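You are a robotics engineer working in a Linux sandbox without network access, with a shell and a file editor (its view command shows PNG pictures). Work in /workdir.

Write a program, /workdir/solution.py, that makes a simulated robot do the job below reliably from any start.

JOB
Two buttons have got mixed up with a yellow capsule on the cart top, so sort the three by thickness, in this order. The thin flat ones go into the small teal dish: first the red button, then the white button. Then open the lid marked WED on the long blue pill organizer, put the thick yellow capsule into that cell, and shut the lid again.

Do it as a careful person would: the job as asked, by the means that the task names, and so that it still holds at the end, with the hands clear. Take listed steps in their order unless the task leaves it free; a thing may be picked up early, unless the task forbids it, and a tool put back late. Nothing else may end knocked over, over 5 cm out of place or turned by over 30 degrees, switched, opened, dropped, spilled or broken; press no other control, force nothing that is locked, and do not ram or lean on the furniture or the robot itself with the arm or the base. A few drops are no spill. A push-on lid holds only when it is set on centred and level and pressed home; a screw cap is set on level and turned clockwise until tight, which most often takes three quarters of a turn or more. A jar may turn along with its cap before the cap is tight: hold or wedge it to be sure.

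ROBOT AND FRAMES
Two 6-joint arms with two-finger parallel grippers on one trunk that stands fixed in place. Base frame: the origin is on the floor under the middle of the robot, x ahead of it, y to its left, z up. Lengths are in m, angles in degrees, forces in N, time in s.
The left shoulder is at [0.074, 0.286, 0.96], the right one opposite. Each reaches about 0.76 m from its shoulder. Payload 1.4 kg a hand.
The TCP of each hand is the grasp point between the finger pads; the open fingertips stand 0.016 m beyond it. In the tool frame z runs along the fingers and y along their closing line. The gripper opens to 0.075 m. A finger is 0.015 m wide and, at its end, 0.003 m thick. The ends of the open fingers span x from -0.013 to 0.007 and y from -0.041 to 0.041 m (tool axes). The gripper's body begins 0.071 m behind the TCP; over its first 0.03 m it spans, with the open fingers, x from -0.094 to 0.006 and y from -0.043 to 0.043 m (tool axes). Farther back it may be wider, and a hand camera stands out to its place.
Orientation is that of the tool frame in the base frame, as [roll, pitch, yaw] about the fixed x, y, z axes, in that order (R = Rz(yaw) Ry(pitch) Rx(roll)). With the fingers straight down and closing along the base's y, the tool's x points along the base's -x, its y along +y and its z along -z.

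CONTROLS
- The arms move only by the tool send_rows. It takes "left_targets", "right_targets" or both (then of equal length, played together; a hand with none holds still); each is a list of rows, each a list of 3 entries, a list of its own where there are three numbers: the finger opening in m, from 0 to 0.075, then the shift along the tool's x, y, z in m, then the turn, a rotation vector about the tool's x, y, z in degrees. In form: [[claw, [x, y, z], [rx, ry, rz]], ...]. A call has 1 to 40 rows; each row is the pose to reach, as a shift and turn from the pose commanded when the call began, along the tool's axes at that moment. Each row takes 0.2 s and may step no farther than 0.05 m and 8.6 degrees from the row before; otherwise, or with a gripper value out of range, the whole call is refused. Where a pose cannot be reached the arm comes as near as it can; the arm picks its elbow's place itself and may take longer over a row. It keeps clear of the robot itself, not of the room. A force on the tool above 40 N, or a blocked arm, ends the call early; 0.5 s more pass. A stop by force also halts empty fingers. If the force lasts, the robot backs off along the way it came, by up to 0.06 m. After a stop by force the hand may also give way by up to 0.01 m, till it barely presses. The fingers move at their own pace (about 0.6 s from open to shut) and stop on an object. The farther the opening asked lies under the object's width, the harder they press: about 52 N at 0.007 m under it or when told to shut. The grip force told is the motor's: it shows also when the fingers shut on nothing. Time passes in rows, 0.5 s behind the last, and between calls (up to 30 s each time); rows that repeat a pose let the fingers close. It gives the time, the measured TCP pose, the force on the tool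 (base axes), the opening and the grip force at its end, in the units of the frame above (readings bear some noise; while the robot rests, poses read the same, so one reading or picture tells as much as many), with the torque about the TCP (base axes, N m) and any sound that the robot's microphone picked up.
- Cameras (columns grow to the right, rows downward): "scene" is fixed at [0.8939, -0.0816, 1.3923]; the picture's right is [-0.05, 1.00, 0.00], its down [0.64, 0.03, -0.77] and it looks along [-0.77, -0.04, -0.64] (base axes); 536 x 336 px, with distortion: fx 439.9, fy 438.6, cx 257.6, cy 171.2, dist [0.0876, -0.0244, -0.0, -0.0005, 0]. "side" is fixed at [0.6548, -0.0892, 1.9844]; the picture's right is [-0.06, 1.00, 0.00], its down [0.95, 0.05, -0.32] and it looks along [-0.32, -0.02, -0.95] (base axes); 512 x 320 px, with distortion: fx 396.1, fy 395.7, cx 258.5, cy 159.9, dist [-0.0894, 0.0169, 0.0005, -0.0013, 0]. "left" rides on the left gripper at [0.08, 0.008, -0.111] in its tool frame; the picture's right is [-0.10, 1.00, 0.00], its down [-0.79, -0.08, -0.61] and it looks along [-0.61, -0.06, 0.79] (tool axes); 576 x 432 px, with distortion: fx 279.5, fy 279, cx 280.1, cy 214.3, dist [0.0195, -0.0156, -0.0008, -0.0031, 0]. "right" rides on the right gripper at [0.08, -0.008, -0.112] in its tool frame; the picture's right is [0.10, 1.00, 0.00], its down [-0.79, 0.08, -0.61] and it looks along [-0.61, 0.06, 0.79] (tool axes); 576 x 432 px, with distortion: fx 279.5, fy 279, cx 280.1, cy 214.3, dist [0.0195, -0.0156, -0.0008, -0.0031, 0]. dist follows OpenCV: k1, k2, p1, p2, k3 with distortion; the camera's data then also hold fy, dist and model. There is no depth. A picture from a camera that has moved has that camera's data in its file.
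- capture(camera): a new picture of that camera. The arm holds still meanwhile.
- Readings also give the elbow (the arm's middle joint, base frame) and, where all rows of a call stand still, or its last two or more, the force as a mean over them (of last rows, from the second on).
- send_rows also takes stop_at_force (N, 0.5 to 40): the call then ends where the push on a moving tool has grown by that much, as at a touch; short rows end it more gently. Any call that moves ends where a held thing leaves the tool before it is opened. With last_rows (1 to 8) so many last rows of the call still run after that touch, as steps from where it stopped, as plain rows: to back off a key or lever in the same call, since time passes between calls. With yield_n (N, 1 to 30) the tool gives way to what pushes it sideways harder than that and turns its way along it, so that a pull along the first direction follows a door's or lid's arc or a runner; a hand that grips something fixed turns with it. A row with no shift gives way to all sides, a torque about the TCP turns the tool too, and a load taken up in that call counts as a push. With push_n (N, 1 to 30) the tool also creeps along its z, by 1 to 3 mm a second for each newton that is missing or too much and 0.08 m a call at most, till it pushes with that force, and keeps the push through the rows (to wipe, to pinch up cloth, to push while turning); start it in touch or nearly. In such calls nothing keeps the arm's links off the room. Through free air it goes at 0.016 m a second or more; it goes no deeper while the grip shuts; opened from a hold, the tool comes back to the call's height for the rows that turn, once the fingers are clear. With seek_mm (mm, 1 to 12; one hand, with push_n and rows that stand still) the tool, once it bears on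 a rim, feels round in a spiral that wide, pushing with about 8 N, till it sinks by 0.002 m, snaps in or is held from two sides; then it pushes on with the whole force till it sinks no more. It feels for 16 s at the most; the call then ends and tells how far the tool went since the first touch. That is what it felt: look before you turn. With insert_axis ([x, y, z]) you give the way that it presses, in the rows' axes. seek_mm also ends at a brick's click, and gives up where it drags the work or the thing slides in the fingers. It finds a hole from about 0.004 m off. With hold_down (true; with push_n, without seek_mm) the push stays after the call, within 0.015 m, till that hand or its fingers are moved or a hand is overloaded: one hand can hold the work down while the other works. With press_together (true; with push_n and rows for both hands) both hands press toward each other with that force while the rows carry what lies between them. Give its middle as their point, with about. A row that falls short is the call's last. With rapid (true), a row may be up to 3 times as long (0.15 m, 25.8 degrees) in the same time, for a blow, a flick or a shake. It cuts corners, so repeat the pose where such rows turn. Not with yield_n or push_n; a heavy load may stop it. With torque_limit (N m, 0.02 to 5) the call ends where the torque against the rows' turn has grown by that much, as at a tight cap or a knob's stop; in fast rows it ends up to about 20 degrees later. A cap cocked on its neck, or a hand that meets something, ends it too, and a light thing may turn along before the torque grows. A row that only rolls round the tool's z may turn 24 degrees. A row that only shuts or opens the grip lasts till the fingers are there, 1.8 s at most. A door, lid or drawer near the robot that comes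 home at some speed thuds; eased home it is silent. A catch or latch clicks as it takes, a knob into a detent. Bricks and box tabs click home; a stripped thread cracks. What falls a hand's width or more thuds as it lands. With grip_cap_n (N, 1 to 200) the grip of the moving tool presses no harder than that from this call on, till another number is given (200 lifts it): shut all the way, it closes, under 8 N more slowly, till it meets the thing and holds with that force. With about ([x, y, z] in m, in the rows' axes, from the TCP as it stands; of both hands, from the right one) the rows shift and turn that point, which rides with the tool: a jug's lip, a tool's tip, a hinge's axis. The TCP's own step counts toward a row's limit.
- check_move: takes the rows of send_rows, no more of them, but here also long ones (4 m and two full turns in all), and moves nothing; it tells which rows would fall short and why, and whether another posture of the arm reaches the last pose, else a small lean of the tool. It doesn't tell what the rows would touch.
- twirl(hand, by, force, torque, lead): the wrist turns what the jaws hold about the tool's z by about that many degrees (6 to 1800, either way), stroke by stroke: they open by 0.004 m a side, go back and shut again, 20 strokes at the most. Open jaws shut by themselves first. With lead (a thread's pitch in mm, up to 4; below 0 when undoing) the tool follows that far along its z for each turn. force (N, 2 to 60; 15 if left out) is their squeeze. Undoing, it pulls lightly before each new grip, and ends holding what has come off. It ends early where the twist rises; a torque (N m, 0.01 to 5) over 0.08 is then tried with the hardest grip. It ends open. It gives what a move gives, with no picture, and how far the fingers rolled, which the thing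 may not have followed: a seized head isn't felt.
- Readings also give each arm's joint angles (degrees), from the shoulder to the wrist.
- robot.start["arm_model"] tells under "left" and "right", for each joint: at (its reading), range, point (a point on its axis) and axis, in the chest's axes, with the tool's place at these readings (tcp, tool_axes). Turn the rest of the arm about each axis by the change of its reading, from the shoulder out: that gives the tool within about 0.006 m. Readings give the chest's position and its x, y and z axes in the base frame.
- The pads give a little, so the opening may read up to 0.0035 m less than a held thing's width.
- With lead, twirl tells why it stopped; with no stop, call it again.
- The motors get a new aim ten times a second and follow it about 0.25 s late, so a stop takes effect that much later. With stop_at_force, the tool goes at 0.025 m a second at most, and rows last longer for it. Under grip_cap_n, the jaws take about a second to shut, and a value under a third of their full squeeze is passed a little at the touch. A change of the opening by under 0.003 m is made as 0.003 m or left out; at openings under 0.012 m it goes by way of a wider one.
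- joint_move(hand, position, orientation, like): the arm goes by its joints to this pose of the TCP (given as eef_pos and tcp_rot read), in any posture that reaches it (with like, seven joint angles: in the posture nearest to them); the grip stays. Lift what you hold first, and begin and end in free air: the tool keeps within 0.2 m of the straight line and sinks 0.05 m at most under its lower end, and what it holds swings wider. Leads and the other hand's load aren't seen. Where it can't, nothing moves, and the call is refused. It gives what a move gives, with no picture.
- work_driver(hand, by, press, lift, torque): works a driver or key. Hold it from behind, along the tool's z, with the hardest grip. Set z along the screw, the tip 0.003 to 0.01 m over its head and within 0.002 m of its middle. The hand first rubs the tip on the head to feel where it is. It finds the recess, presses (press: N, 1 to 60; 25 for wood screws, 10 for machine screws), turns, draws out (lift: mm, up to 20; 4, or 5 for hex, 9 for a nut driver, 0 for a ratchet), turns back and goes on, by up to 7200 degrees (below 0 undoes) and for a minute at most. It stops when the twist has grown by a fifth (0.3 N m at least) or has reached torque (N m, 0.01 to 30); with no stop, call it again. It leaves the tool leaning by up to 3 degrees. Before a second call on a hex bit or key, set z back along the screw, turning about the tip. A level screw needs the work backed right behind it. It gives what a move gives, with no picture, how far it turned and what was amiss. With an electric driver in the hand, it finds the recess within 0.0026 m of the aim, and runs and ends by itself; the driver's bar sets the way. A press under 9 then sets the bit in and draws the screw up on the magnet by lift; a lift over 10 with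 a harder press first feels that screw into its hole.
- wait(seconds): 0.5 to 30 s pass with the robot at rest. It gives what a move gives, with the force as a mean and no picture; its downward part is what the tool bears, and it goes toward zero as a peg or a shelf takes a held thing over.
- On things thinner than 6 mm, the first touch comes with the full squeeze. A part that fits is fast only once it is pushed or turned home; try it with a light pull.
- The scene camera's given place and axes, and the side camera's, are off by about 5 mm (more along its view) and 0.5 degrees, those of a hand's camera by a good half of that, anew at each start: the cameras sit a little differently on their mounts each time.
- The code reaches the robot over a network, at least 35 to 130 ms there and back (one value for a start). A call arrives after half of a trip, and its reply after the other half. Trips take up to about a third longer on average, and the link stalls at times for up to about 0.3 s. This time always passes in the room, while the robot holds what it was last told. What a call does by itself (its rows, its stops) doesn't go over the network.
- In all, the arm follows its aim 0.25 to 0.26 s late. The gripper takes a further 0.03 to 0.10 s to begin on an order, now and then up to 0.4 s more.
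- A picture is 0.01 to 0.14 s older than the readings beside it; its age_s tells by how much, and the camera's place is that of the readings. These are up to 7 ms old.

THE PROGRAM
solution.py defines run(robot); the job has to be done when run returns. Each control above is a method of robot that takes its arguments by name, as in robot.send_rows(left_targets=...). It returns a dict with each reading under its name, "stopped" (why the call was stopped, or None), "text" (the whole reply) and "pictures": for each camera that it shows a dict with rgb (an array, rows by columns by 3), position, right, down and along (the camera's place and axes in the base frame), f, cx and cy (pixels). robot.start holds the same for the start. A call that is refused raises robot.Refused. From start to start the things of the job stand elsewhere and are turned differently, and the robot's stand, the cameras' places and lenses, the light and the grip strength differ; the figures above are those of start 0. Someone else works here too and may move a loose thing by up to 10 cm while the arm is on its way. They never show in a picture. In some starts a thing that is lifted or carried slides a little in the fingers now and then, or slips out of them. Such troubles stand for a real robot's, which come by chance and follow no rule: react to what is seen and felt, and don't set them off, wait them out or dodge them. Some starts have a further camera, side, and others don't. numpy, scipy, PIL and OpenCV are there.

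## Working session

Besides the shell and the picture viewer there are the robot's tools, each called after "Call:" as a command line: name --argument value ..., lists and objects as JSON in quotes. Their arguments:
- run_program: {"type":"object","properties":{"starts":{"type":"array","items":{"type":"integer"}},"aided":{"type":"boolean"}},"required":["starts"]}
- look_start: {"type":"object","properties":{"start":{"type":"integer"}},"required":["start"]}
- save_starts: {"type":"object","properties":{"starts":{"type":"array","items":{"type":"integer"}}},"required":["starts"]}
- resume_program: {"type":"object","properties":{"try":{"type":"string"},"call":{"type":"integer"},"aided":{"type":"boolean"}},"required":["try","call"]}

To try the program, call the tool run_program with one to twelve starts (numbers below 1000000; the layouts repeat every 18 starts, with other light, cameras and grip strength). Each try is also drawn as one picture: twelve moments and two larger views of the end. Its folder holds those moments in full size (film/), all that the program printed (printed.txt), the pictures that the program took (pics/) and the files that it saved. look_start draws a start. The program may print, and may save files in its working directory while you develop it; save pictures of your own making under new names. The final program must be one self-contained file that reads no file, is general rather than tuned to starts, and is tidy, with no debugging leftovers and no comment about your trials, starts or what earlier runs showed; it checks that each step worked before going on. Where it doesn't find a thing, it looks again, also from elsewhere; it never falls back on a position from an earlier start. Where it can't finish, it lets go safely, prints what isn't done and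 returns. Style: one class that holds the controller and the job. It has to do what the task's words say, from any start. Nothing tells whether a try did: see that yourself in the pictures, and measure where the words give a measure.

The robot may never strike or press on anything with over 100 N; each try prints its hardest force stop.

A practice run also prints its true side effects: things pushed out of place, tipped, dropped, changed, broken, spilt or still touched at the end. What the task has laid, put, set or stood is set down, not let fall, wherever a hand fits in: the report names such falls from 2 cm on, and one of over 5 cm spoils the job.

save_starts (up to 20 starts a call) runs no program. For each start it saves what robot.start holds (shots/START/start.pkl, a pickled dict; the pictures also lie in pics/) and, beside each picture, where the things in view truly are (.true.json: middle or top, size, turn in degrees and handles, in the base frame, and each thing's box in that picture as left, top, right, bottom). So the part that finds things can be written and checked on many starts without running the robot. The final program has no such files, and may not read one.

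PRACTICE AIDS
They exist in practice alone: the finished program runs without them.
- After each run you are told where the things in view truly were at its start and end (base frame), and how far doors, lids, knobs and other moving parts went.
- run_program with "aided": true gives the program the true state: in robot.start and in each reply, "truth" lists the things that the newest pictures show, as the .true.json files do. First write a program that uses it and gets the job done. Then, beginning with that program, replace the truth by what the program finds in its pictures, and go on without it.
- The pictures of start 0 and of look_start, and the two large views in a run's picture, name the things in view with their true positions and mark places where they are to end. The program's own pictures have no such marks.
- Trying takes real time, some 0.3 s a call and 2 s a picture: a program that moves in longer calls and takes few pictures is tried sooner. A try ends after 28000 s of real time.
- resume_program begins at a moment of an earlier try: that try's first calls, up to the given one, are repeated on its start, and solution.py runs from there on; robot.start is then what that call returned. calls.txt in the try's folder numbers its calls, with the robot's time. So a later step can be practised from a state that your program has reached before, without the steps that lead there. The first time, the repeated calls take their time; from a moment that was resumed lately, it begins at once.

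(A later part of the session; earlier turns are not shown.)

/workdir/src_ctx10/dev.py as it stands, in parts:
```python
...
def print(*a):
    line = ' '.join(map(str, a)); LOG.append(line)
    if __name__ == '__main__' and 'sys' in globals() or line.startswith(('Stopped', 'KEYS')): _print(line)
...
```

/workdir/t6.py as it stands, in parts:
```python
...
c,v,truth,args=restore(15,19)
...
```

View /workdir/runs/049_start54/film.png

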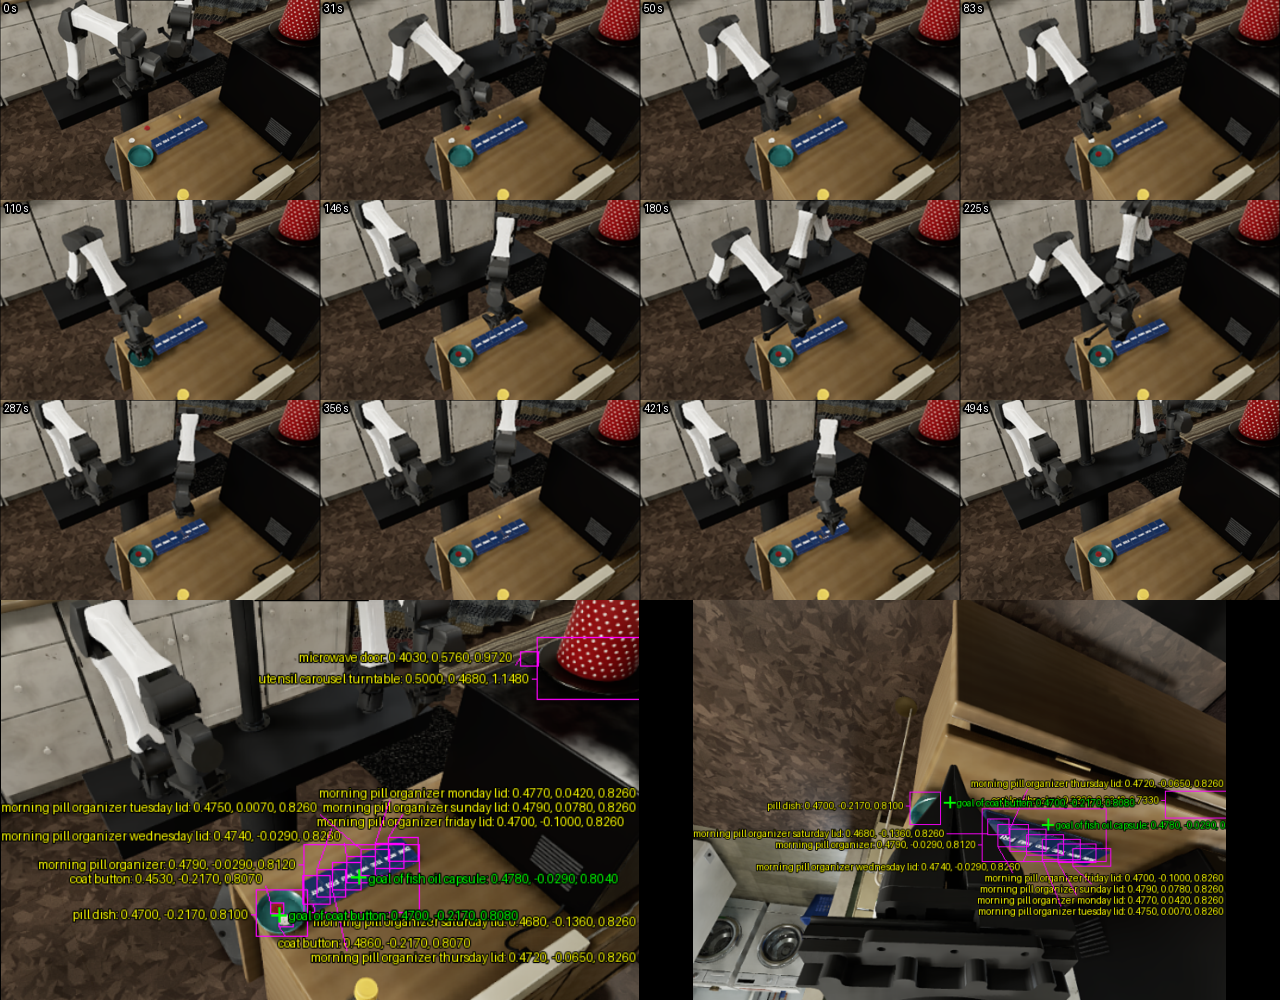

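```bash
cd /workdir && ls runs/049_start54/pics | grep png | tail -22 | tr '\n' ' '; python3 - <<'EOF'
import cv2,glob,numpy as np
P=sorted(glob.glob('runs/049_start54/pics/*.png'))
sel=[p for p in P if any(f'{n:03d}_' in p for n in (114,116,138,145,147,156,163,165,177,179,181,190))]
print(sel)
if len(sel)<12: sel=P[-17:-2]
ims=[]
for p in sel:
    a=cv2.imread(p)[130:330,190:390]; a=(255*(a/255)**0.7).astype(np.uint8); a=cv2.resize(a,None,fx=1.7,fy=1.7,interpolation=cv2.INTER_CUBIC)
    cv2.putText(a,p.split('/')[-1],(4,20),0,0.6,(0,255,255),2); ims.append(a)
while len(ims)%4: ims.append(ims[0]*0)
cv2.imwrite('view/a.png',np.vstack([np.hstack(ims[i:i+4]) for i in range(0,len(ims),4)]))
EOF
```

```text
090_left.png 095_left.png 103_left.png 125_left.png 137_left.png 139_left.png 142_left.png 145_left.png 169_left.png 174_left.png 177_left.png 179_left.png 189_left.png 193_left.png 197_left.png 199_left.png 212_left.png 214_left.png 216_left.png 226_left.png 228_left.png 237_left.png ['runs/049_start54/pics/145_left.png', 'runs/049_start54/pics/177_left.png', 'runs/049_start54/pics/179_left.png']
```

View /workdir/view/a.png

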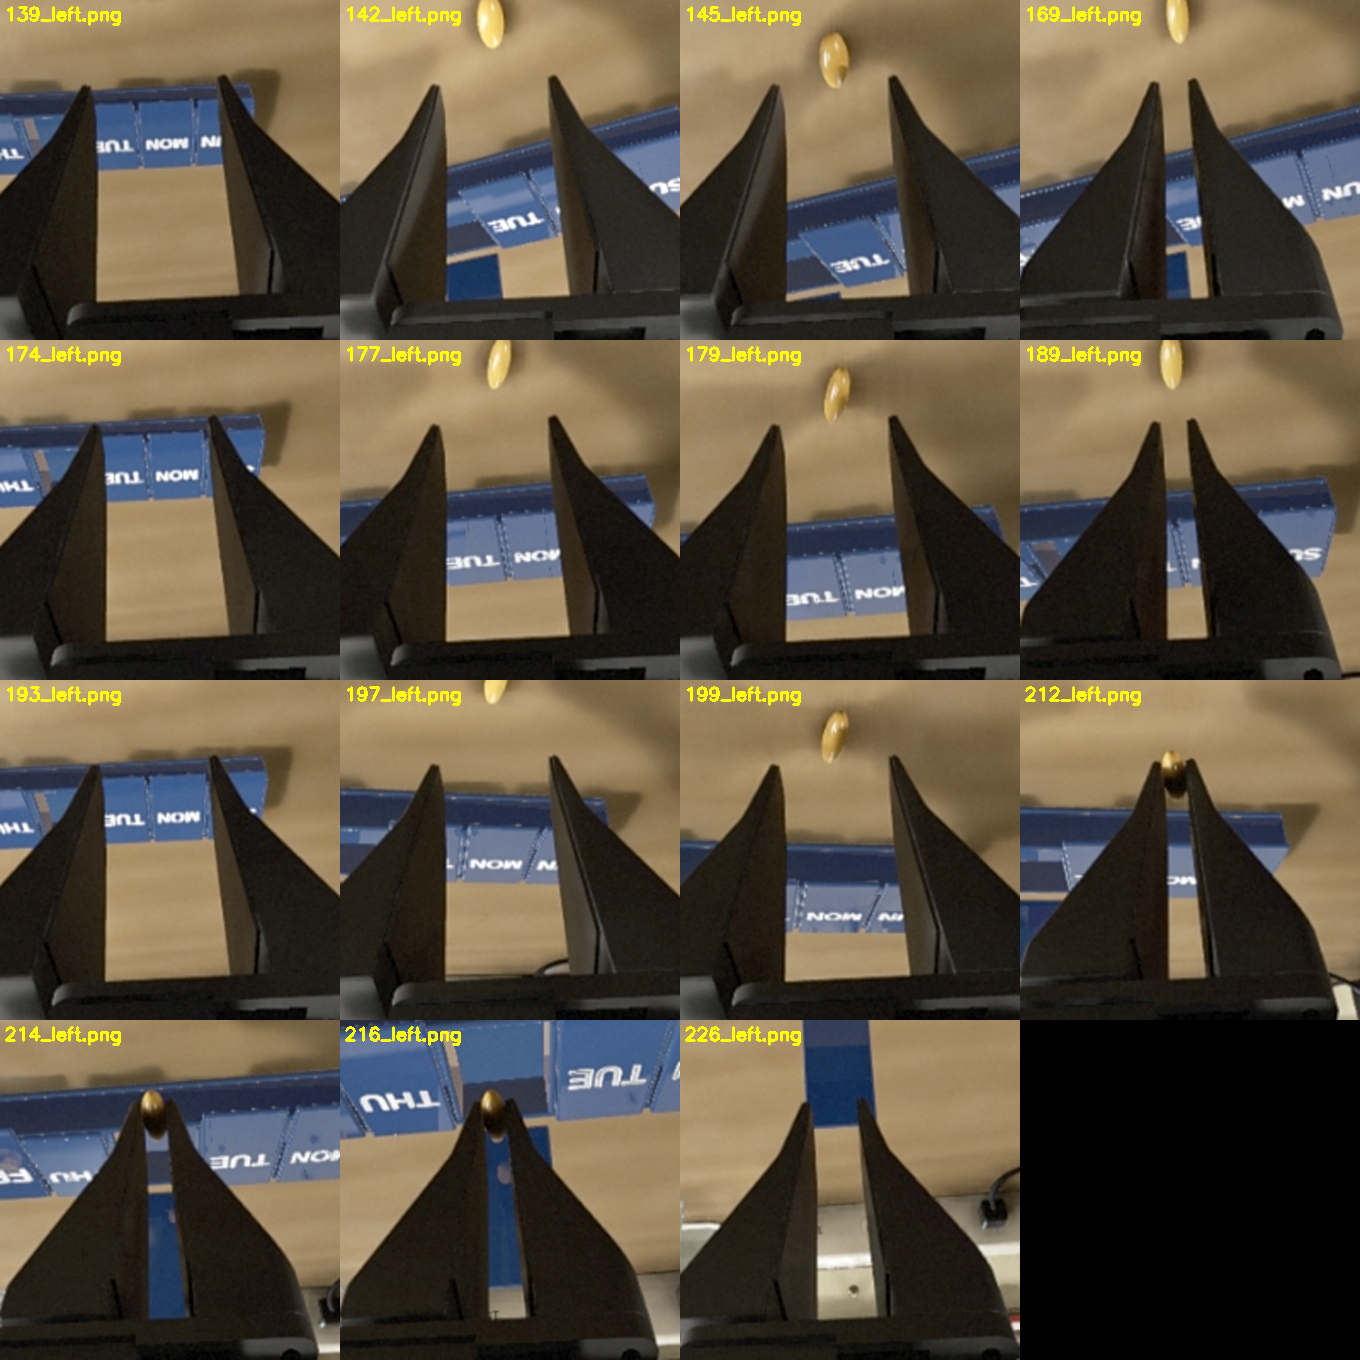

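```bash
cd /workdir
ls exp; ls -d runs/03[6-9]* runs/04[0-3]*; cat mkres.py; for r in 042 043; do for d in runs/${r}_*; do echo "== $d"; sed -n '/^def job/,$p' $d/solution.py | tail -40; head -c 2500 $d/printed.txt; done; done 2>/dev/null | cut -c1-220 | head -150
```

```text
all.py
e1.py
e10.py
e11.py
e2.py
e20.py
e3.py
e4.py
e5.py
e6.py
e7.py
e8.py
e9.py
g1.py
g2.py
g3.py
g4.py
kin.py
lib.py
r1.py
show.py
runs/036_start19
runs/037_start19
runs/038_start19
runs/039_start19
runs/040_start19
runs/041_start19
runs/042_start19
runs/043_start19
# mkres.py run(s start) n exp/x.py : solution.py that continues from the look at call n (resume_program try, call=n)
exec(open('rp.py').read().split("if __name__")[0])
import base64,os,zlib
S,shots,M=load(sys.argv[1]); before=[s for s in shots if s[0]==int(sys.argv[2])][-1][3]
blob=base64.b64encode(zlib.compress(pickle.dumps(before))).decode()
open('/tmp/res.py','w').write(f'''
import base64, zlib
def run(robot):
    c = Dev.__new__(Dev); c.shots, c.moves, c.robot = [], [], Spy(robot); c.robot.n = {sys.argv[2]}
    c.__dict__.update(pickle.loads(zlib.decompress(base64.b64decode("{blob}"))))
    c.reading.update({{k: v for k, v in robot.start.items() if k != "pictures"}})
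    try: job(c)
    finally: c.dump(); print('KEYS', 'calls', c.robot.n)
''')
os.system(f'./build.sh src/dev.py /tmp/res.py {sys.argv[3]}')
== runs/042_start19
13.3 12.0 8.9 9.6 9.3 8.5 7.3/1.8
8.7 9.5 8.9 9.6 7.8/0.6 9.6 7.5/2.3
8.3 8.3 9.2 10.0 7.9/0.6 7.9/0.9 7.9/0.7 8.1 7.5/1.7
8.9 9.7 9.5 8.5 9.2 11.8 7.9/1.0 8.1/0.5 8.3 7.2/3.4
9.2 9.7 8.1/4.6
10.0 8.4/2.6
8.3/3.9
9.5 8.5/2.4
8.4/2.3
9.7 9.2 9.6 8.7/0.8 9.5 7.9/5.7
9.3 8.9/1.0 8.3/3.2
9.6 7.9/4.3
== runs/043_start19
9.2/2.3
8.9/2.6
9.6 9.2 8.3/0.7 8.7 9.3 8.5 9.0 8.1/1.3 8.3/0.9 8.5 7.3/0.8 8.5 7.2/0.4 8.4
8.9 9.6 9.2 8.3 8.5 8.9 7.9 7.6 9.2 8.3 8.3 8.5 7.3 6.9/1.5
9.7 9.6 9.3 8.5 9.2 8.1 8.3 8.4 8.9 7.6 7.5/0.4 7.0/0.9 8.1 8.1
7.9 8.1 8.1 8.3 8.4 8.7 7.3 8.9 7.6 7.3/0.5 8.5 7.3/0.8 8.5 7.0/1.0
8.3 8.4 8.9 9.5 8.9 7.8 7.6 7.3/0.9 8.5 7.3 8.5 7.3/0.6 8.5 7.2/0.6
```

```bash
cd /workdir && for r in 037 038 039 040 041 042 043; do d=runs/${r}_start19; echo "== $d"; sed -n '/^def job/,$p' $d/solution.py | tail -32 | cut -c1-200; head -c 1500 $d/printed.txt | cut -c1-260; done
```

```text
== runs/037_start19
== runs/038_start19
0.0098 14.4>9.2/2.3N/1.3s 14.3>10.2/0.0N/1.3s 14.1>10.2/0.1N/1.3s 14.3>10.2/0.1N/1.3s 14.3>10.2/0.1N/1.4s 15.1>10.2/0.0N/1.4s 15.1>10.2/0.0N/1.2s 15.1>10.2/0.0N/1.6s
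0.0093 13.0>10.0/0.1N/1.2s 14.1>10.0/0.0N/1.1s 14.1>10.0/0.0N/1.1s 14.1>10.0/0.0N/1.3s 14.1>10.0/0.0N/1.3s 15.1>10.0/0.0N/1.4s 15.1>10.0/0.0N/1.3s 15.0>10.0/0.0N/1.3s
0.009 13.0>8.7/3.7N/1.4s 13.7>9.2/0.1N/1.6s 14.1>8.3/0.2N/1.4s 14.3>8.5/0.0N/1.2s 14.5>9.2/0.3N/1.4s 15.1>8.3/0.1N/1.2s 15.3>8.5/0.1N/1.1s 15.6>9.2/0.2N/1.3s
0.0085 13.0>8.3/0.8N/1.3s 13.2>8.5/0.1N/1.3s 14.5>9.0/0.1N/1.3s 13.9>8.1/1.0N/1.3s 13.9>8.3/0.2N/1.4s 15.1>8.4/0.3N/1.4s 15.3>8.7/0.1N/1.4s 15.6>9.2/0.1N/1.1s
== runs/039_start19
0.0094 11.4>9.2/2.2 12.2>10.2/0.0 13.2>10.2/0.1 13.2>10.2/0.0 13.0>10.0/0.1 13.0>10.0/0.1 13.0>10.0/0.0 13.0>10.0/0.1 13.0>10.0/0.0 13.0>10.0/0.1
0.0091 13.0>10.0/0.0 13.0>10.0/0.1 13.0>10.0/0.0 13.0>10.0/0.0 13.0>10.0/0.1 12.9>9.7/0.0 12.7>9.6/0.1 12.6>9.2/0.0 13.0>8.4/0.3 13.3>8.7/0.0
0.0088 11.7>8.5/0.3 11.5>9.0/0.1 12.0>8.3/0.7 12.2>8.5/0.2 12.4>9.2/0.0 12.2>8.3/1.0 12.3>8.7/0.2 12.7>9.3/0.0 12.3>8.5/0.1 12.6>9.3/0.2
== runs/040_start19
2.0 11.4/0.1/1.2s 5.0/34.1/0.9s 4.8/6.2/1.2s 4.8/6.0/1.1s
19.8/0.0/1.4s
== runs/041_start19
0.0098 14.4>9.2/2.3 22.2>10.2 17.3>10.2 24.1>10.2 20.3>10.2 16.2>10.2 23.2>10.2 18.1>10.2 25.2>10.2 21.1>10.2 17.3>10.2 24.1>10.2 19.2>10.2 15.1>10.2 22.2>10.2 18.1>10.2
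0.0096 15.1>10.2 22.2>10.2 17.3>10.2 24.1>10.2 20.3>10.2 16.2>10.2 23.1>10.0 18.1>10.0 25.0>10.0 21.1>10.0/0.5 17.1>10.0 24.0>10.0 19.9>10.0 15.0>10.0 22.1>10.0 18.0>10.0
0.0094 15.0>10.0 21.9>9.7 17.7>9.6 24.6>9.5/1.1 20.4>9.2/1.6 16.1>10.0 23.1>10.0 18.1>10.0 25.0>10.0 21.1>10.0 16.9>10.0 24.0>9.9 19.9>9.9 15.9>9.7 21.7>9.5/0.5 18.4>9.2/1.8
0.0092 15.1>8.9/2.6 21.9>9.7 17.7>9.5 24.4>8.7 19.6>9.5 16.3>8.9 22.8>9.5 18.4>9.0 25.0>10.0 21.1>10.0 17.1>10.0 24.0>10.0 19.9>10.0 15.0>10.0 22.1>9.9 17.8>9.7
== runs/042_start19
13.3 12.0 8.9 9.6 9.3 8.5 7.3/1.8
8.7 9.5 8.9 9.6 7.8/0.6 9.6 7.5/2.3
8.3 8.3 9.2 10.0 7.9/0.6 7.9/0.9 7.9/0.7 8.1 7.5/1.7
8.9 9.7 9.5 8.5 9.2 11.8 7.9/1.0 8.1/0.5 8.3 7.2/3.4
9.2 9.7 8.1/4.6
10.0 8.4/2.6
8.3/3.9
9.5 8.5/2.4
8.4/2.3
9.7 9.2 9.6 8.7/0.8 9.5 7.9/5.7
9.3 8.9/1.0 8.3/3.2
9.6 7.9/4.3
== runs/043_start19
9.2/2.3
8.9/2.6
9.6 9.2 8.3/0.7 8.7 9.3 8.5 9.0 8.1/1.3 8.3/0.9 8.5 7.3/0.8 8.5 7.2/0.4 8.4
8.9 9.6 9.2 8.3 8.5 8.9 7.9 7.6 9.2 8.3 8.3 8.5 7.3 6.9/1.5
9.7 9.6 9.3 8.5 9.2 8.1 8.3 8.4 8.9 7.6 7.5/0.4 7.0/0.9 8.1 8.1
7.9 8.1 8.1 8.3 8.4 8.7 7.3 8.9 7.6 7.3/0.5 8.5 7.3/0.8 8.5 7.0/1.0
8.3 8.4 8.9 9.5 8.9 7.8 7.6 7.3/0.9 8.5 7.3 8.5 7.3/0.6 8.5 7.2/0.6
```

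```bash
cd /workdir && for d in runs/04[478]_*; do echo -n "${d:5}: "; grep -E "grip \(np.float64\(0.00[78]" $d/log.txt | sed -E 's/.*float64\((0.00[0-9]{2,3}).*-> ([0-9.]+) ([-0-9.]+).*/\1>\2\/\3/' | tr '\n' ' '; echo; done; grep -h -B1 -A0 -E "grip \(np.float64\(0.0086" runs/04[478]_*/log.txt | grep -E "grip \(np.float64\(0.01" | sed -E 's/.*-> ([0-9.]+) ([-0-9.]+).*/\1\/\2/' | tr '\n' ' '
```

```text
044_start20: 0.0086>0.0085/4.9 0.0086>0.0088/3.3 
044_start21: 0.0086>0.0085/6.9 0.0086>0.009/2.9 
044_start22: 0.0086>0.0087/3.0 
044_start23: 0.0086>0.0085/5.0 
044_start24: 0.0086>0.0087/3.9 
044_start25: 0.0086>0.0086/2.8 
044_start26: 0.0086>0.0086/4.9 
044_start29: 0.0086>0.009/2.9 
044_start31: 0.0086>0.0086/4.3 
044_start32: 0.0086>0.0088/3.6 0.0086>0.0088/2.6 
044_start34: 0.0086>0.0094/0.2 0.00853>0.0088/0.3 0.00846>0.0095/0.0 0.00839>0.0082/1.8 
044_start35: 0.0086>0.0082/4.6 
047_start43: 0.0086>0.0088/4.2 
047_start44: 0.0086>0.0086/5.6 
047_start45: 0.0086>0.0089/3.5 
047_start53: 0.0086>0.0089/2.8 
048_start27: 0.0086>0.0089/4.1 
048_start43: 0.0086>0.0088/6.5 
048_start44: 0.0086>0.0086/4.7 
048_start53: 0.0086>0.0089/3.0 
0.0148/0.1 0.0151/0.0 0.0144/0.6 0.0151/1.3 0.0148/0.0 0.0144/1.0 0.015/0.1 0.0148/0.0 0.0148/0.6 0.0148/0.1 0.0147/0.1 0.0149/0.1 0.0151/0.1 0.015/0.1 0.0154/2.7 0.0149/2.5 0.015/0.2 0.0151/0.8 0.0153/3.3 0.0149/0.6 0.0149/0.0 
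```

```bash
cd /workdir && for r in 037 040 041 042 043; do d=runs/${r}_start19; echo "== $d"; tail -28 $d/solution.py | cut -c1-200 | grep -v "^$" | awk '/^(def |    def run|import)/{p=1} p' ; done; cat runs/040_start19/calls.txt | tail -8; cat runs/037_start19/log.txt | tail -30 | cut -c1-200
```

```text
== runs/037_start19
def run(robot):
    out = []
    def g(gap, cap, rows=1, move=0.0):
        rows = [[gap, [0, 0, move], [0, 0, 0]]] * rows
        r = robot.send_rows(left_targets=rows, right_targets=rows, grip_cap_n=cap)
        return r
    def gaps(r): return round(r['left_finger_gap'] * 1000, 1), round(r['right_finger_gap'] * 1000, 1)
    sign = 1
    for o, t, cap, moving in [(0.0145, 0.0085, 7.0, 1), (0.0145, 0.0085, 7.0, 0), (0.0145, 0.0085, 200.0, 1), (0.0145, 0.0085, 200.0, 0),
                              (0.012, 0.0088, 200.0, 1), (0.012, 0.0088, 200.0, 0), (0.024, 0.0085, 200.0, 1), (0.024, 0.0085, 200.0, 0)]:
        out.append(f'## {o} {t} {cap} moving={moving}')
        for k in range(5):
            g(0.03, 200.0); r0 = g(o, 200.0, 2); sign = -sign
            seq = [r0, g(t, cap, 1, 0.002 * sign * moving)]
            seq += [robot.wait(seconds=0.5), robot.wait(seconds=0.5), g(t, cap, 3)]
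            L, R = zip(*map(gaps, seq))
            out.append(f"{' '.join(map(str, L))} | {' '.join(map(str, R))} | {seq[1]['time_s'] - r0['time_s']:.1f}")
    open('log.txt', 'w').write('\n'.join(out) + '\n')
== runs/040_start19
def run(robot):
    now = [robot.start['time_s']]
    def g(gap, cap=200.0, rows=3):
        r = robot.send_rows(left_targets=[[gap, [0,0,0], [0,0,0]]] * rows, grip_cap_n=cap)
        dt, now[0] = r['time_s'] - now[0], r['time_s']
        return f"{r['left_finger_gap'] * 1000:.1f}/{r['left_grasp_force']}/{dt:.1f}s{'!' if r['stopped'] else ''}", r['left_finger_gap'], r['left_grasp_force']
    for cap in (2.0, 2.0, 1.0, 3.0):
        o = g(0.0122); s = g(0.0, cap, rows=1); e = g(0.0, cap); f = g(0.0, cap)
        print(cap, o[0], s[0], e[0], f[0])
        if f[1] + f[2] / 12000 < 0.0073: break
    print(g(0.02)[0])
== runs/041_start19
def run(robot):
    def g(gap, cap=200.0, rows=3):
        r = robot.send_rows(left_targets=[[gap, [0,0,0], [0,0,0]]] * rows, grip_cap_n=cap)
        return round(r['left_finger_gap'] * 1000, 1), r['left_grasp_force'], r['stopped']
    for t in (0.0098, 0.0096, 0.0094, 0.0092):
        line = []
        for k in range(16):
            o = g(0.015 + 0.011 * (0.618 * k % 1)); s = g(t)
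            line.append(f"{o[0]}>{s[0]}" + (f"/{s[1]}" if s[1] > 0.35 else '') + ('!' if s[2] else ''))
        print(t, ' '.join(line))
== runs/042_start19
def run(robot):
    def g(gap, cap=200.0, rows=3):
        r = robot.send_rows(left_targets=[[gap, [0,0,0], [0,0,0]]] * rows, grip_cap_n=cap)
        return round(r['left_finger_gap'] * 1000, 1), r['left_grasp_force'], r['stopped']
    n = 0
    for pick in range(12):
        line = []
        for k in range(14):
            n += 1
            t = 0.0089 - 0.0001 * k
            o = g(0.014 + 0.002 * (0.618 * n % 1)); s = g(t, CAP, 6)
            line.append(f"{s[0]}" + (f"/{s[1]}" if s[1] > 0.35 else '') + ('!' if s[2] else ''))
            if s[1] > 1.5: break
        print(' '.join(line))
        if n > 60: break
== runs/043_start19
def run(robot):
    def g(gap, cap=200.0, rows=3):
        r = robot.send_rows(left_targets=[[gap, [0,0,0], [0,0,0]]] * rows, grip_cap_n=cap)
        return round(r['left_finger_gap'] * 1000, 1), r['left_grasp_force'], r['stopped']
    n = 0
    for pick in range(12):
        line = []
        for k in range(14):
            n += 1
            t = 0.0089 - 0.0001 * k
            o = g(0.014 + 0.002 * (0.618 * n % 1)); s = g(t, CAP, 6)
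            line.append(f"{s[0]}" + (f"/{s[1]}" if s[1] > 0.35 else '') + ('!' if s[2] else ''))
            if s[1] > 1.5: break
        print(' '.join(line))
        if n > 60: break
119 290.7 s send_rows
120 291.5 s joint_move
121 292.8 s send_rows
122 294.0 s send_rows
123 294.9 s send_rows
124 296.1 s send_rows
125 297.2 s send_rows
126 298.6 s send_rows
## 0.0145 0.0085 200.0 moving=0
13.9 8.1 8.1 8.1 8.1 | 14.5 9.0 9.0 9.0 9.0 | 0.9
14.1 8.3 8.3 8.3 8.3 | 15.0 7.9 7.9 7.9 7.9 | 1.0
14.3 8.3 8.3 8.3 8.3 | 14.9 7.8 7.8 7.8 7.8 | 1.1
14.3 8.7 8.7 8.7 8.7 | 14.9 7.6 7.6 7.6 7.6 | 0.9
14.7 9.5 9.5 9.5 9.5 | 14.7 9.5 9.5 9.5 9.5 | 1.3
## 0.012 0.0088 200.0 moving=1
12.4 8.9 8.9 8.9 8.9 | 12.4 8.9 8.9 8.9 8.9 | 1.2
11.8 8.7 8.7 8.7 8.7 | 11.8 9.5 9.5 9.5 9.5 | 1.3
11.7 9.3 9.3 9.3 9.3 | 11.5 9.2 9.2 9.2 9.2 | 1.3
12.3 8.7 8.7 8.7 8.7 | 12.2 8.1 8.1 8.1 8.1 | 1.3
11.7 9.5 9.5 9.5 9.5 | 12.2 8.3 8.3 8.3 8.3 | 1.2
## 0.012 0.0088 200.0 moving=0
12.4 8.9 8.9 8.9 8.9 | 12.3 8.5 8.5 8.5 8.5 | 1.2
11.8 9.7 9.7 9.7 9.7 | 11.5 9.2 9.2 9.2 9.2 | 1.3
11.7 9.5 9.5 9.5 9.5 | 12.2 8.4 8.4 8.4 8.4 | 1.3
12.4 8.9 8.9 8.9 8.9 | 12.4 8.9 8.9 8.9 8.9 | 1.3
11.8 9.7 9.7 9.7 9.7 | 11.8 9.7 9.7 9.7 9.7 | 1.3
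## 0.024 0.0085 200.0 moving=1
23.7 9.3 9.3 9.3 9.3 | 23.7 9.3 9.3 9.3 9.3 | 0.8
24.3 8.7 8.7 8.7 8.7 | 24.3 8.7 8.7 8.7 8.7 | 1.3
23.7 9.3 9.3 9.3 9.3 | 23.7 9.5 9.5 9.5 9.5 | 0.7
24.3 8.7 8.7 8.7 8.7 | 24.4 8.9 8.9 8.9 8.9 | 1.4
23.7 9.5 9.5 9.5 9.5 | 23.8 7.6 7.6 7.6 7.6 | 1.3
## 0.024 0.0085 200.0 moving=0
24.4 8.7 8.7 8.7 8.7 | 23.6 9.2 9.2 9.2 9.2 | 1.0
23.7 7.5 7.5 7.5 7.5 | 24.1 8.4 8.4 8.4 8.4 | 1.0
24.4 9.0 9.0 9.0 9.0 | 24.4 8.7 8.7 8.7 8.7 | 1.0
24.0 7.9 7.9 7.9 7.9 | 23.7 7.5 7.5 7.5 7.5 | 1.0
24.0 7.9 7.9 7.9 7.9 | 24.4 9.0 9.0 9.0 9.0 | 1.0
```

```bash
cd /workdir && cat > solution.py <<'EOF'
def run(robot):
    now = [robot.start['time_s']]
    def g(gap, cap=200.0, rows=3):
        r = robot.send_rows(left_targets=[[gap, [0,0,0], [0,0,0]]] * rows, grip_cap_n=cap)
        dt, now[0] = r['time_s'] - now[0], r['time_s']
        return f"{r['left_finger_gap'] * 1000:.1f}/{r['left_grasp_force']}/{dt:.1f}s{'!' if r['stopped'] else ''}", r['left_finger_gap'], r['left_grasp_force']
    for k, cap in enumerate((3.0, 3.0, 3.0, 5.0, 5.0, 1.0, 1.0, 3.0, 3.0, 3.0, 7.0, 7.0)):
        o = g(0.028 + 0.0003 * k); s = g(0.0, cap, rows=1); e = g(0.0, cap); f = g(0.0, cap)
        print(cap, o[0], s[0], e[0], f[0])
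        if f[1] + f[2] / 12000 < 0.0065: break
    print(g(0.02)[0])
EOF
```

```text
(no output)
```

Call:
resume_program --try "035_start19" --call 121

```text
start 19: the program ran to its end; ended at 306 s after 9 calls; force stops 0; side effects: capsule1 broken; picture: runs/050_start19/film.png
truly, at the start (base frame, m): coat button middle [0.393, 0.035, 0.802], turned 26.0 degrees; pill dish middle [0.548, -0.111, 0.81], turned 45.0 degrees; coat button middle [0.356, -0.113, 0.802], turned -94.0 degrees; morning pill organizer wednesday lid middle [0.465, 0.106, 0.826], turned to -0.0 degrees (shut 0.0, open 110.0); fish oil capsule middle [0.385, 0.109, 0.805], turned -159.0 degrees; morning pill organizer wednesday cell top [0.47, 0.106, 0.804], turned -90.0 degrees; microwave power dial middle [0.383, 0.37, 1.04], turned to 180.0 degrees (shut 0.0, open 180.0); morning pill organizer tuesday lid middle [0.465, 0.142, 0.826], turned to -0.0 degrees (shut 0.0, open 110.0); morning pill organizer monday lid middle [0.465, 0.177, 0.826], turned to -0.0 degrees (shut 0.0, open 110.0); microwave timer middle [0.383, 0.37, 0.93], turned to 0.0 degrees (shut 0.0, open 200.0); morning pill organizer sunday lid middle [0.465, 0.213, 0.826], turned to -0.0 degrees (shut 0.0, open 110.0); morning pill organizer thursday lid middle [0.465, 0.07, 0.826], turned to -0.0 degrees (shut 0.0, open 110.0); morning pill organizer middle [0.47, 0.106, 0.812], turned -90.0 degrees; morning pill organizer friday lid middle [0.465, 0.034, 0.826], turned to -0.0 degrees (shut 0.0, open 110.0); morning pill organizer saturday lid middle [0.465, -0.001, 0.826], turned to -0.0 degrees (shut 0.0, open 110.0); cart leaf bracket middle [0.339, 0.384, 0.733], turned to 0.0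 degrees (shut 0.0, open 90.0)
truly, at the end (base frame, m): coat button middle [0.573, -0.111, 0.807], turned 26.0 degrees; pill dish middle [0.549, -0.111, 0.81], turned 45.0 degrees; coat button middle [0.537, -0.11, 0.807], turned -99.0 degrees; morning pill organizer wednesday lid middle [0.512, 0.105, 0.855], turned to 110.0 degrees (shut 0.0, open 110.0); fish oil capsule middle [0.386, 0.105, 0.802], turned -164.0 degrees; morning pill organizer wednesday cell top [0.475, 0.106, 0.804], turned -92.0 degrees; morning pill organizer middle [0.475, 0.106, 0.812], turned -92.0 degrees; morning pill organizer tuesday lid middle [0.471, 0.142, 0.826], turned to -0.0 degrees (shut 0.0, open 110.0); morning pill organizer thursday lid middle [0.469, 0.07, 0.826], turned to -0.0 degrees (shut 0.0, open 110.0); morning pill organizer monday lid middle [0.472, 0.178, 0.826], turned to -0.0 degrees (shut 0.0, open 110.0); morning pill organizer friday lid middle [0.468, 0.035, 0.826], turned to -0.0 degrees (shut 0.0, open 110.0); morning pill organizer sunday lid middle [0.473, 0.213, 0.826], turned to -0.0 degrees (shut 0.0, open 110.0); morning pill organizer saturday lid middle [0.467, -0.001, 0.826], turned to -0.0 degrees (shut 0.0, open 110.0); microwave timer middle [0.383, 0.37, 0.93], turned to 0.0 degrees (shut 0.0, open 200.0); cart leaf bracket middle [0.339, 0.384, 0.733], turned to 0.0 degrees (shut 0.0, open 90.0); microwave power dial middle [0.383, 0.37, 1.04], turned to 180.0 degrees (shut 0.0, open 180.0)
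truly, parts that move: morning pill organizer wednesday lid turns from 0 (shut) to 110 (open) degrees: -0 at the start, -0 to 110 on the way, 110 at the end; microwave power dial turns from 0 (shut) to 180 (open) degrees: 180 at the start, 180 to 180 on the way, 180 at the end; morning pill organizer tuesday lid turns from 0 (shut) to 110 (open) degrees: -0 at the start, -0 to -0 on the way, -0 at the end; morning pill organizer monday lid turns from 0 (shut) to 110 (open) degrees: -0 at the start, -0 to -0 on the way, -0 at the end; microwave timer turns from 0 (shut) to 200 (open) degrees: 0 at the start, 0 to 0 on the way, 0 at the end; morning pill organizer sunday lid turns from 0 (shut) to 110 (open) degrees: -0 at the start, -0 to -0 on the way, -0 at the end; morning pill organizer thursday lid turns from 0 (shut) to 110 (open) degrees: -0 at the start, -0 to 0.1 on the way, -0 at the end; morning pill organizer friday lid turns from 0 (shut) to 110 (open) degrees: -0 at the start, -0 to -0 on the way, -0 at the end
3.0 28.3/0.1/1.4s 6.1/20.3/1.9s 6.6/6.0/1.2s 6.6/5.8/1.1s
3.0 28.5/0.1/1.4s 3.7/46.3/2.1s 3.7/6.1/1.2s 3.7/5.6/1.1s
19.8/0.1/1.4s
```

```bash
cd /workdir && cat > solution.py <<'EOF'
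import numpy as np
def run(robot):
    now = [robot.start['time_s']]; out = []
    rng = np.random.default_rng(1)
    def g(gap, cap=200.0, rows=1):
        r = robot.send_rows(right_targets=[[gap, [0,0,0], [0,0,0]]] * rows, grip_cap_n=cap)
        dt, now[0] = r['time_s'] - now[0], r['time_s']
        return r['right_finger_gap'] * 1000, r['right_grasp_force'], dt
    for cap in (200.0, 7.0):
        for k in range(130):
            a = rng.uniform(13.5, 16.5); t = rng.uniform(8.0, 9.6)
            o = g(a / 1000); s = g(t / 1000, cap); e = g(t / 1000, cap, 2)
            out.append([cap, a, *o, t, *s, *e])
    np.savetxt('log.txt', out, fmt='%.2f')
EOF
```

```text
(no output)
```

Call:
resume_program --try "035_start19" --call 121

```text
start 19: the program ran to its end; ended at 1050 s after 780 calls; force stops 0; side effects: none; picture: runs/051_start19/film.png
truly, at the start (base frame, m): coat button middle [0.393, 0.035, 0.802], turned 26.0 degrees; pill dish middle [0.548, -0.111, 0.81], turned 45.0 degrees; coat button middle [0.356, -0.113, 0.802], turned -94.0 degrees; morning pill organizer wednesday lid middle [0.465, 0.106, 0.826], turned to -0.0 degrees (shut 0.0, open 110.0); fish oil capsule middle [0.385, 0.109, 0.805], turned -159.0 degrees; morning pill organizer wednesday cell top [0.47, 0.106, 0.804], turned -90.0 degrees; microwave power dial middle [0.383, 0.37, 1.04], turned to 180.0 degrees (shut 0.0, open 180.0); morning pill organizer tuesday lid middle [0.465, 0.142, 0.826], turned to -0.0 degrees (shut 0.0, open 110.0); morning pill organizer monday lid middle [0.465, 0.177, 0.826], turned to -0.0 degrees (shut 0.0, open 110.0); microwave timer middle [0.383, 0.37, 0.93], turned to 0.0 degrees (shut 0.0, open 200.0);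 morning pill organizer sunday lid middle [0.465, 0.213, 0.826], turned to -0.0 degrees (shut 0.0, open 110.0); morning pill organizer thursday lid middle [0.465, 0.07, 0.826], turned to -0.0 degrees (shut 0.0, open 110.0); morning pill organizer middle [0.47, 0.106, 0.812], turned -90.0 degrees; morning pill organizer friday lid middle [0.465, 0.034, 0.826], turned to -0.0 degrees (shut 0.0, open 110.0); morning pill organizer saturday lid middle [0.465, -0.001, 0.826], turned to -0.0 degrees (shut 0.0, open 110.0); cart leaf bracket middle [0.339, 0.384, 0.733], turned to 0.0 degrees (shut 0.0, open 90.0)
truly, at the end (base frame, m): coat button middle [0.573, -0.111, 0.807], turned 26.0 degrees; pill dish middle [0.549, -0.111, 0.81], turned 45.0 degrees; coat button middle [0.537, -0.11, 0.807], turned -99.0 degrees; morning pill organizer wednesday lid middle [0.512, 0.105, 0.855], turned to 110.0 degrees (shut 0.0, open 110.0); fish oil capsule middle [0.385, 0.109, 0.805], turned -159.0 degrees; morning pill organizer wednesday cell top [0.475, 0.106, 0.804], turned -92.0 degrees; morning pill organizer middle [0.475, 0.106, 0.812], turned -92.0 degrees; morning pill organizer thursday lid middle [0.469, 0.07, 0.826], turned to -0.0 degrees (shut 0.0, open 110.0); morning pill organizer tuesday lid middle [0.471, 0.142, 0.826], turned to -0.0 degrees (shut 0.0, open 110.0); morning pill organizer friday lid middle [0.468, 0.035, 0.826], turned to -0.0 degrees (shut 0.0, open 110.0); morning pill organizer monday lid middle [0.472, 0.178, 0.826], turned to -0.0 degrees (shut 0.0, open 110.0); morning pill organizer saturday lid middle [0.467, -0.001, 0.826], turned to -0.0 degrees (shut 0.0, open 110.0); morning pill organizer sunday lid middle [0.473, 0.213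, 0.826], turned to -0.0 degrees (shut 0.0, open 110.0); microwave timer middle [0.383, 0.37, 0.93], turned to 0.0 degrees (shut 0.0, open 200.0); cart leaf bracket middle [0.339, 0.384, 0.733], turned to 0.0 degrees (shut 0.0, open 90.0); microwave power dial middle [0.383, 0.37, 1.04], turned to 180.0 degrees (shut 0.0, open 180.0)
truly, parts that move: morning pill organizer wednesday lid turns from 0 (shut) to 110 (open) degrees: -0 at the start, -0 to 110 on the way, 110 at the end; microwave power dial turns from 0 (shut) to 180 (open) degrees: 180 at the start, 180 to 180 on the way, 180 at the end; morning pill organizer tuesday lid turns from 0 (shut) to 110 (open) degrees: -0 at the start, -0 to -0 on the way, -0 at the end; morning pill organizer monday lid turns from 0 (shut) to 110 (open) degrees: -0 at the start, -0 to -0 on the way, -0 at the end; microwave timer turns from 0 (shut) to 200 (open) degrees: 0 at the start, 0 to 0 on the way, 0 at the end; morning pill organizer sunday lid turns from 0 (shut) to 110 (open) degrees: -0 at the start, -0 to -0 on the way, -0 at the end; morning pill organizer thursday lid turns from 0 (shut) to 110 (open) degrees: -0 at the start, -0 to -0 on the way, -0 at the end; morning pill organizer friday lid turns from 0 (shut) to 110 (open) degrees: -0 at the start, -0 to -0 on the way, -0 at the end
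```

```bash
cd /workdir && cat > /tmp/pl.py <<'EOF'
import numpy as np,cv2,sys
def scatter(x,y,c=None,title='',w=440,h=330):
    im=np.full((h,w,3),255,np.uint8); x0,x1,y0,y1=x.min(),x.max(),y.min(),y.max()
    X=lambda v:int(40+(v-x0)/(x1-x0+1e-9)*(w-50)); Y=lambda v:int(h-25-(v-y0)/(y1-y0+1e-9)*(h-50))
    for v in np.arange(np.ceil(x0*2)/2,x1,0.5): cv2.line(im,(X(v),20),(X(v),h-20),(225,)*3); cv2.putText(im,f'{v:g}',(X(v)-10,h-6),0,0.35,(0,0,0))
    for v in np.arange(np.ceil(y0*2)/2,y1,0.5): cv2.line(im,(35,Y(v)),(w,Y(v)),(225,)*3); cv2.putText(im,f'{v:g}',(2,Y(v)+4),0,0.35,(0,0,0))
    if c is None: c=np.zeros(len(x))
    col=cv2.applyColorMap(np.uint8(255*(c-c.min())/(np.ptp(c)+1e-9))[:,None],cv2.COLORMAP_JET)[:,0]
    for a,b,k in zip(x,y,col): cv2.circle(im,(X(a),Y(b)),3,tuple(map(int,k)),-1)
    cv2.putText(im,title,(40,14),0,0.45,(0,0,0)); return im
if __name__=='__main__':
    D=np.loadtxt('runs/051_start19/log.txt'); rows=[]
    for cap in (200,7):
        d=D[D[:,0]==cap]; o,t,s,dt,e=d[:,2],d[:,5],d[:,6],d[:,8],d[:,9]
        rows.append(np.hstack([scatter(o-t,s-t,t,f'cap {cap} landing-t vs start-t (col t)'),scatter(o-t,dt,s-t,'time vs start-t (col landing-t)'),scatter(t,s,dt,'landing vs t (col time)')]))
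        print(cap,'changed later',np.abs(e-s).max(),(np.abs(e-s)>0.15).sum())
    cv2.imwrite('view/a.png',np.vstack(rows))
EOF
python3 /tmp/pl.py
```

```text
200 changed later 0.0 0
7 changed later 4.299999999999999 11
```

View /workdir/view/a.png

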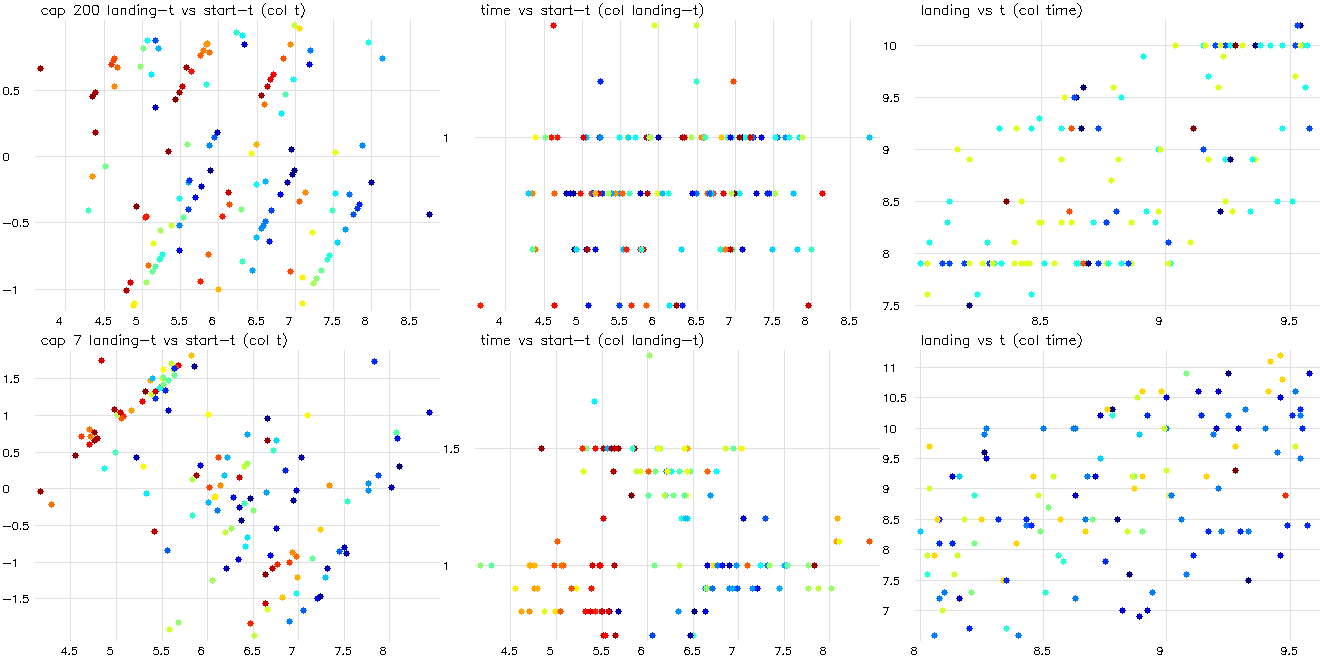

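```bash
cd /workdir && cat > /tmp/p2.py <<'EOF'
import sys; sys.path.insert(0,'/tmp')
from pl import *
D=np.loadtxt('runs/051_start19/log.txt'); rows=[]
for cap in (200,7):
    d=D[D[:,0]==cap]; a,o,t,s,dt,e=d[:,1],d[:,2],d[:,5],d[:,6],d[:,8],d[:,9]
    prev=np.r_[e[0],e[:-1]]
    rows.append(np.hstack([scatter(o,s,t,f'cap {cap} landing vs start (col t)'),scatter(o,o-s,o-t,'travel vs start (col start-t)'),scatter(a-prev,o-prev,prev%1,'opening: travel vs asked travel')]))
cv2.imwrite('view/a.png',np.vstack(rows))
d=D[D[:,0]==7]; d=d[np.argsort(d[:,2]-d[:,5])]
print(' '.join(f"[{r[2]-r[5]:.1f}:{r[2]}>{r[6]}"+(f">{r[9]}" if abs(r[9]-r[6])>.15 else '')+f" {r[8]}s]" for r in d[:62]))
print(sorted(set(np.r_[D[:,2],D[:,6]])))
EOF
python3 /tmp/p2.py | sed 's/np.float64//g'
```

```text
[4.2:13.7>9.5 1.0s] [4.3:13.5>9.0 1.0s] [4.5:14.1>10.0 0.9s] [4.6:13.9>10.0 0.8s] [4.7:14.1>10.0 1.0s] [4.7:13.9>10.0 0.8s] [4.7:13.9>9.9 1.0s] [4.8:14.3>10.3 0.9s] [4.8:14.3>10.2 1.0s] [4.8:14.3>10.2 0.9s] [4.8:14.3>11.2>6.9 1.5s] [4.9:13.5>8.9 0.8s] [5.0:14.5>10.6 1.0s] [5.0:13.7>9.2 0.8s] [5.0:13.9>9.9 1.1s] [5.0:14.5>10.5 0.8s] [5.1:14.3>10.2 1.0s] [5.1:14.4>10.3 1.0s] [5.2:14.3>10.2 0.9s] [5.2:13.3>8.5 0.9s] [5.3:14.7>10.6>8.5 1.5s] [5.3:14.3>9.3 1.4s] [5.3:14.9>10.9>10.6 0.8s] [5.3:13.9>8.5 1.5s] [5.4:14.5>10.6 0.8s] [5.4:14.3>10.2 0.9s] [5.4:13.9>10.0 1.0s] [5.4:14.9>8.9 1.7s] [5.4:14.9>10.8>8.7 1.5s] [5.4:13.7>9.5 0.8s] [5.5:14.1>10.0 1.0s] [5.5:14.1>10.0 1.0s] [5.5:14.7>10.6 0.8s] [5.5:14.5>10.5 0.8s] [5.5:14.5>10.6 1.5s] [5.5:14.3>10.3 0.7s] [5.5:14.3>10.2 1.2s] [5.5:13.8>9.6 0.7s] [5.6:13.9>7.5 1.5s] [5.6:13.7>9.2 0.8s] [5.6:14.3>10.2 0.8s] [5.6:14.5>7.0>7.8 0.8s] [5.6:14.5>10.6>9.2 1.5s] [5.6:14.5>10.5>10.3 1.4s] [5.6:13.9>9.9 1.0s] [5.6:14.4>10.3>13.3 1.5s] [5.7:14.9>10.9>8.9 0.7s] [5.7:14.5>7.0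 0.8s] [5.7:15.1>11.1>9.5 1.5s] [5.8:14.9>10.9 1.3s] [5.8:14.5>8.3 1.5s] [5.8:14.7>9.0 1.5s] [5.9:13.9>9.7 1.5s] [5.9:15.4>9.7 1.4s] [5.9:14.1>8.5 1.4s] [6.0:14.5>8.3 1.3s] [6.0:15.0>10.0 1.4s] [6.0:15.3>9.3 1.9s] [6.1:14.9>7.6 0.7s] [6.1:15.1>8.9 1.0s] [6.1:15.1>8.9 1.4s] [6.1:14.5>8.1 1.5s]
[(6.6), (6.7), (6.9), (7.0), (7.2), (7.3), (7.5), (7.6), (7.8), (7.9), (8.1), (8.3), (8.4), (8.5), (8.7), (8.9), (9.0), (9.2), (9.3), (9.5), (9.6), (9.7), (9.9), (10.0), (10.2), (10.3), (10.5), (10.6), (10.8), (10.9), (11.1), (11.2), (13.0), (13.2), (13.3), (13.5), (13.7), (13.8), (13.9), (14.1), (14.3), (14.4), (14.5), (14.7), (14.9), (15.0), (15.1), (15.3), (15.4), (15.6), (15.8), (15.9), (16.1), (16.2), (16.3), (16.5), (16.6), (16.8)]
```

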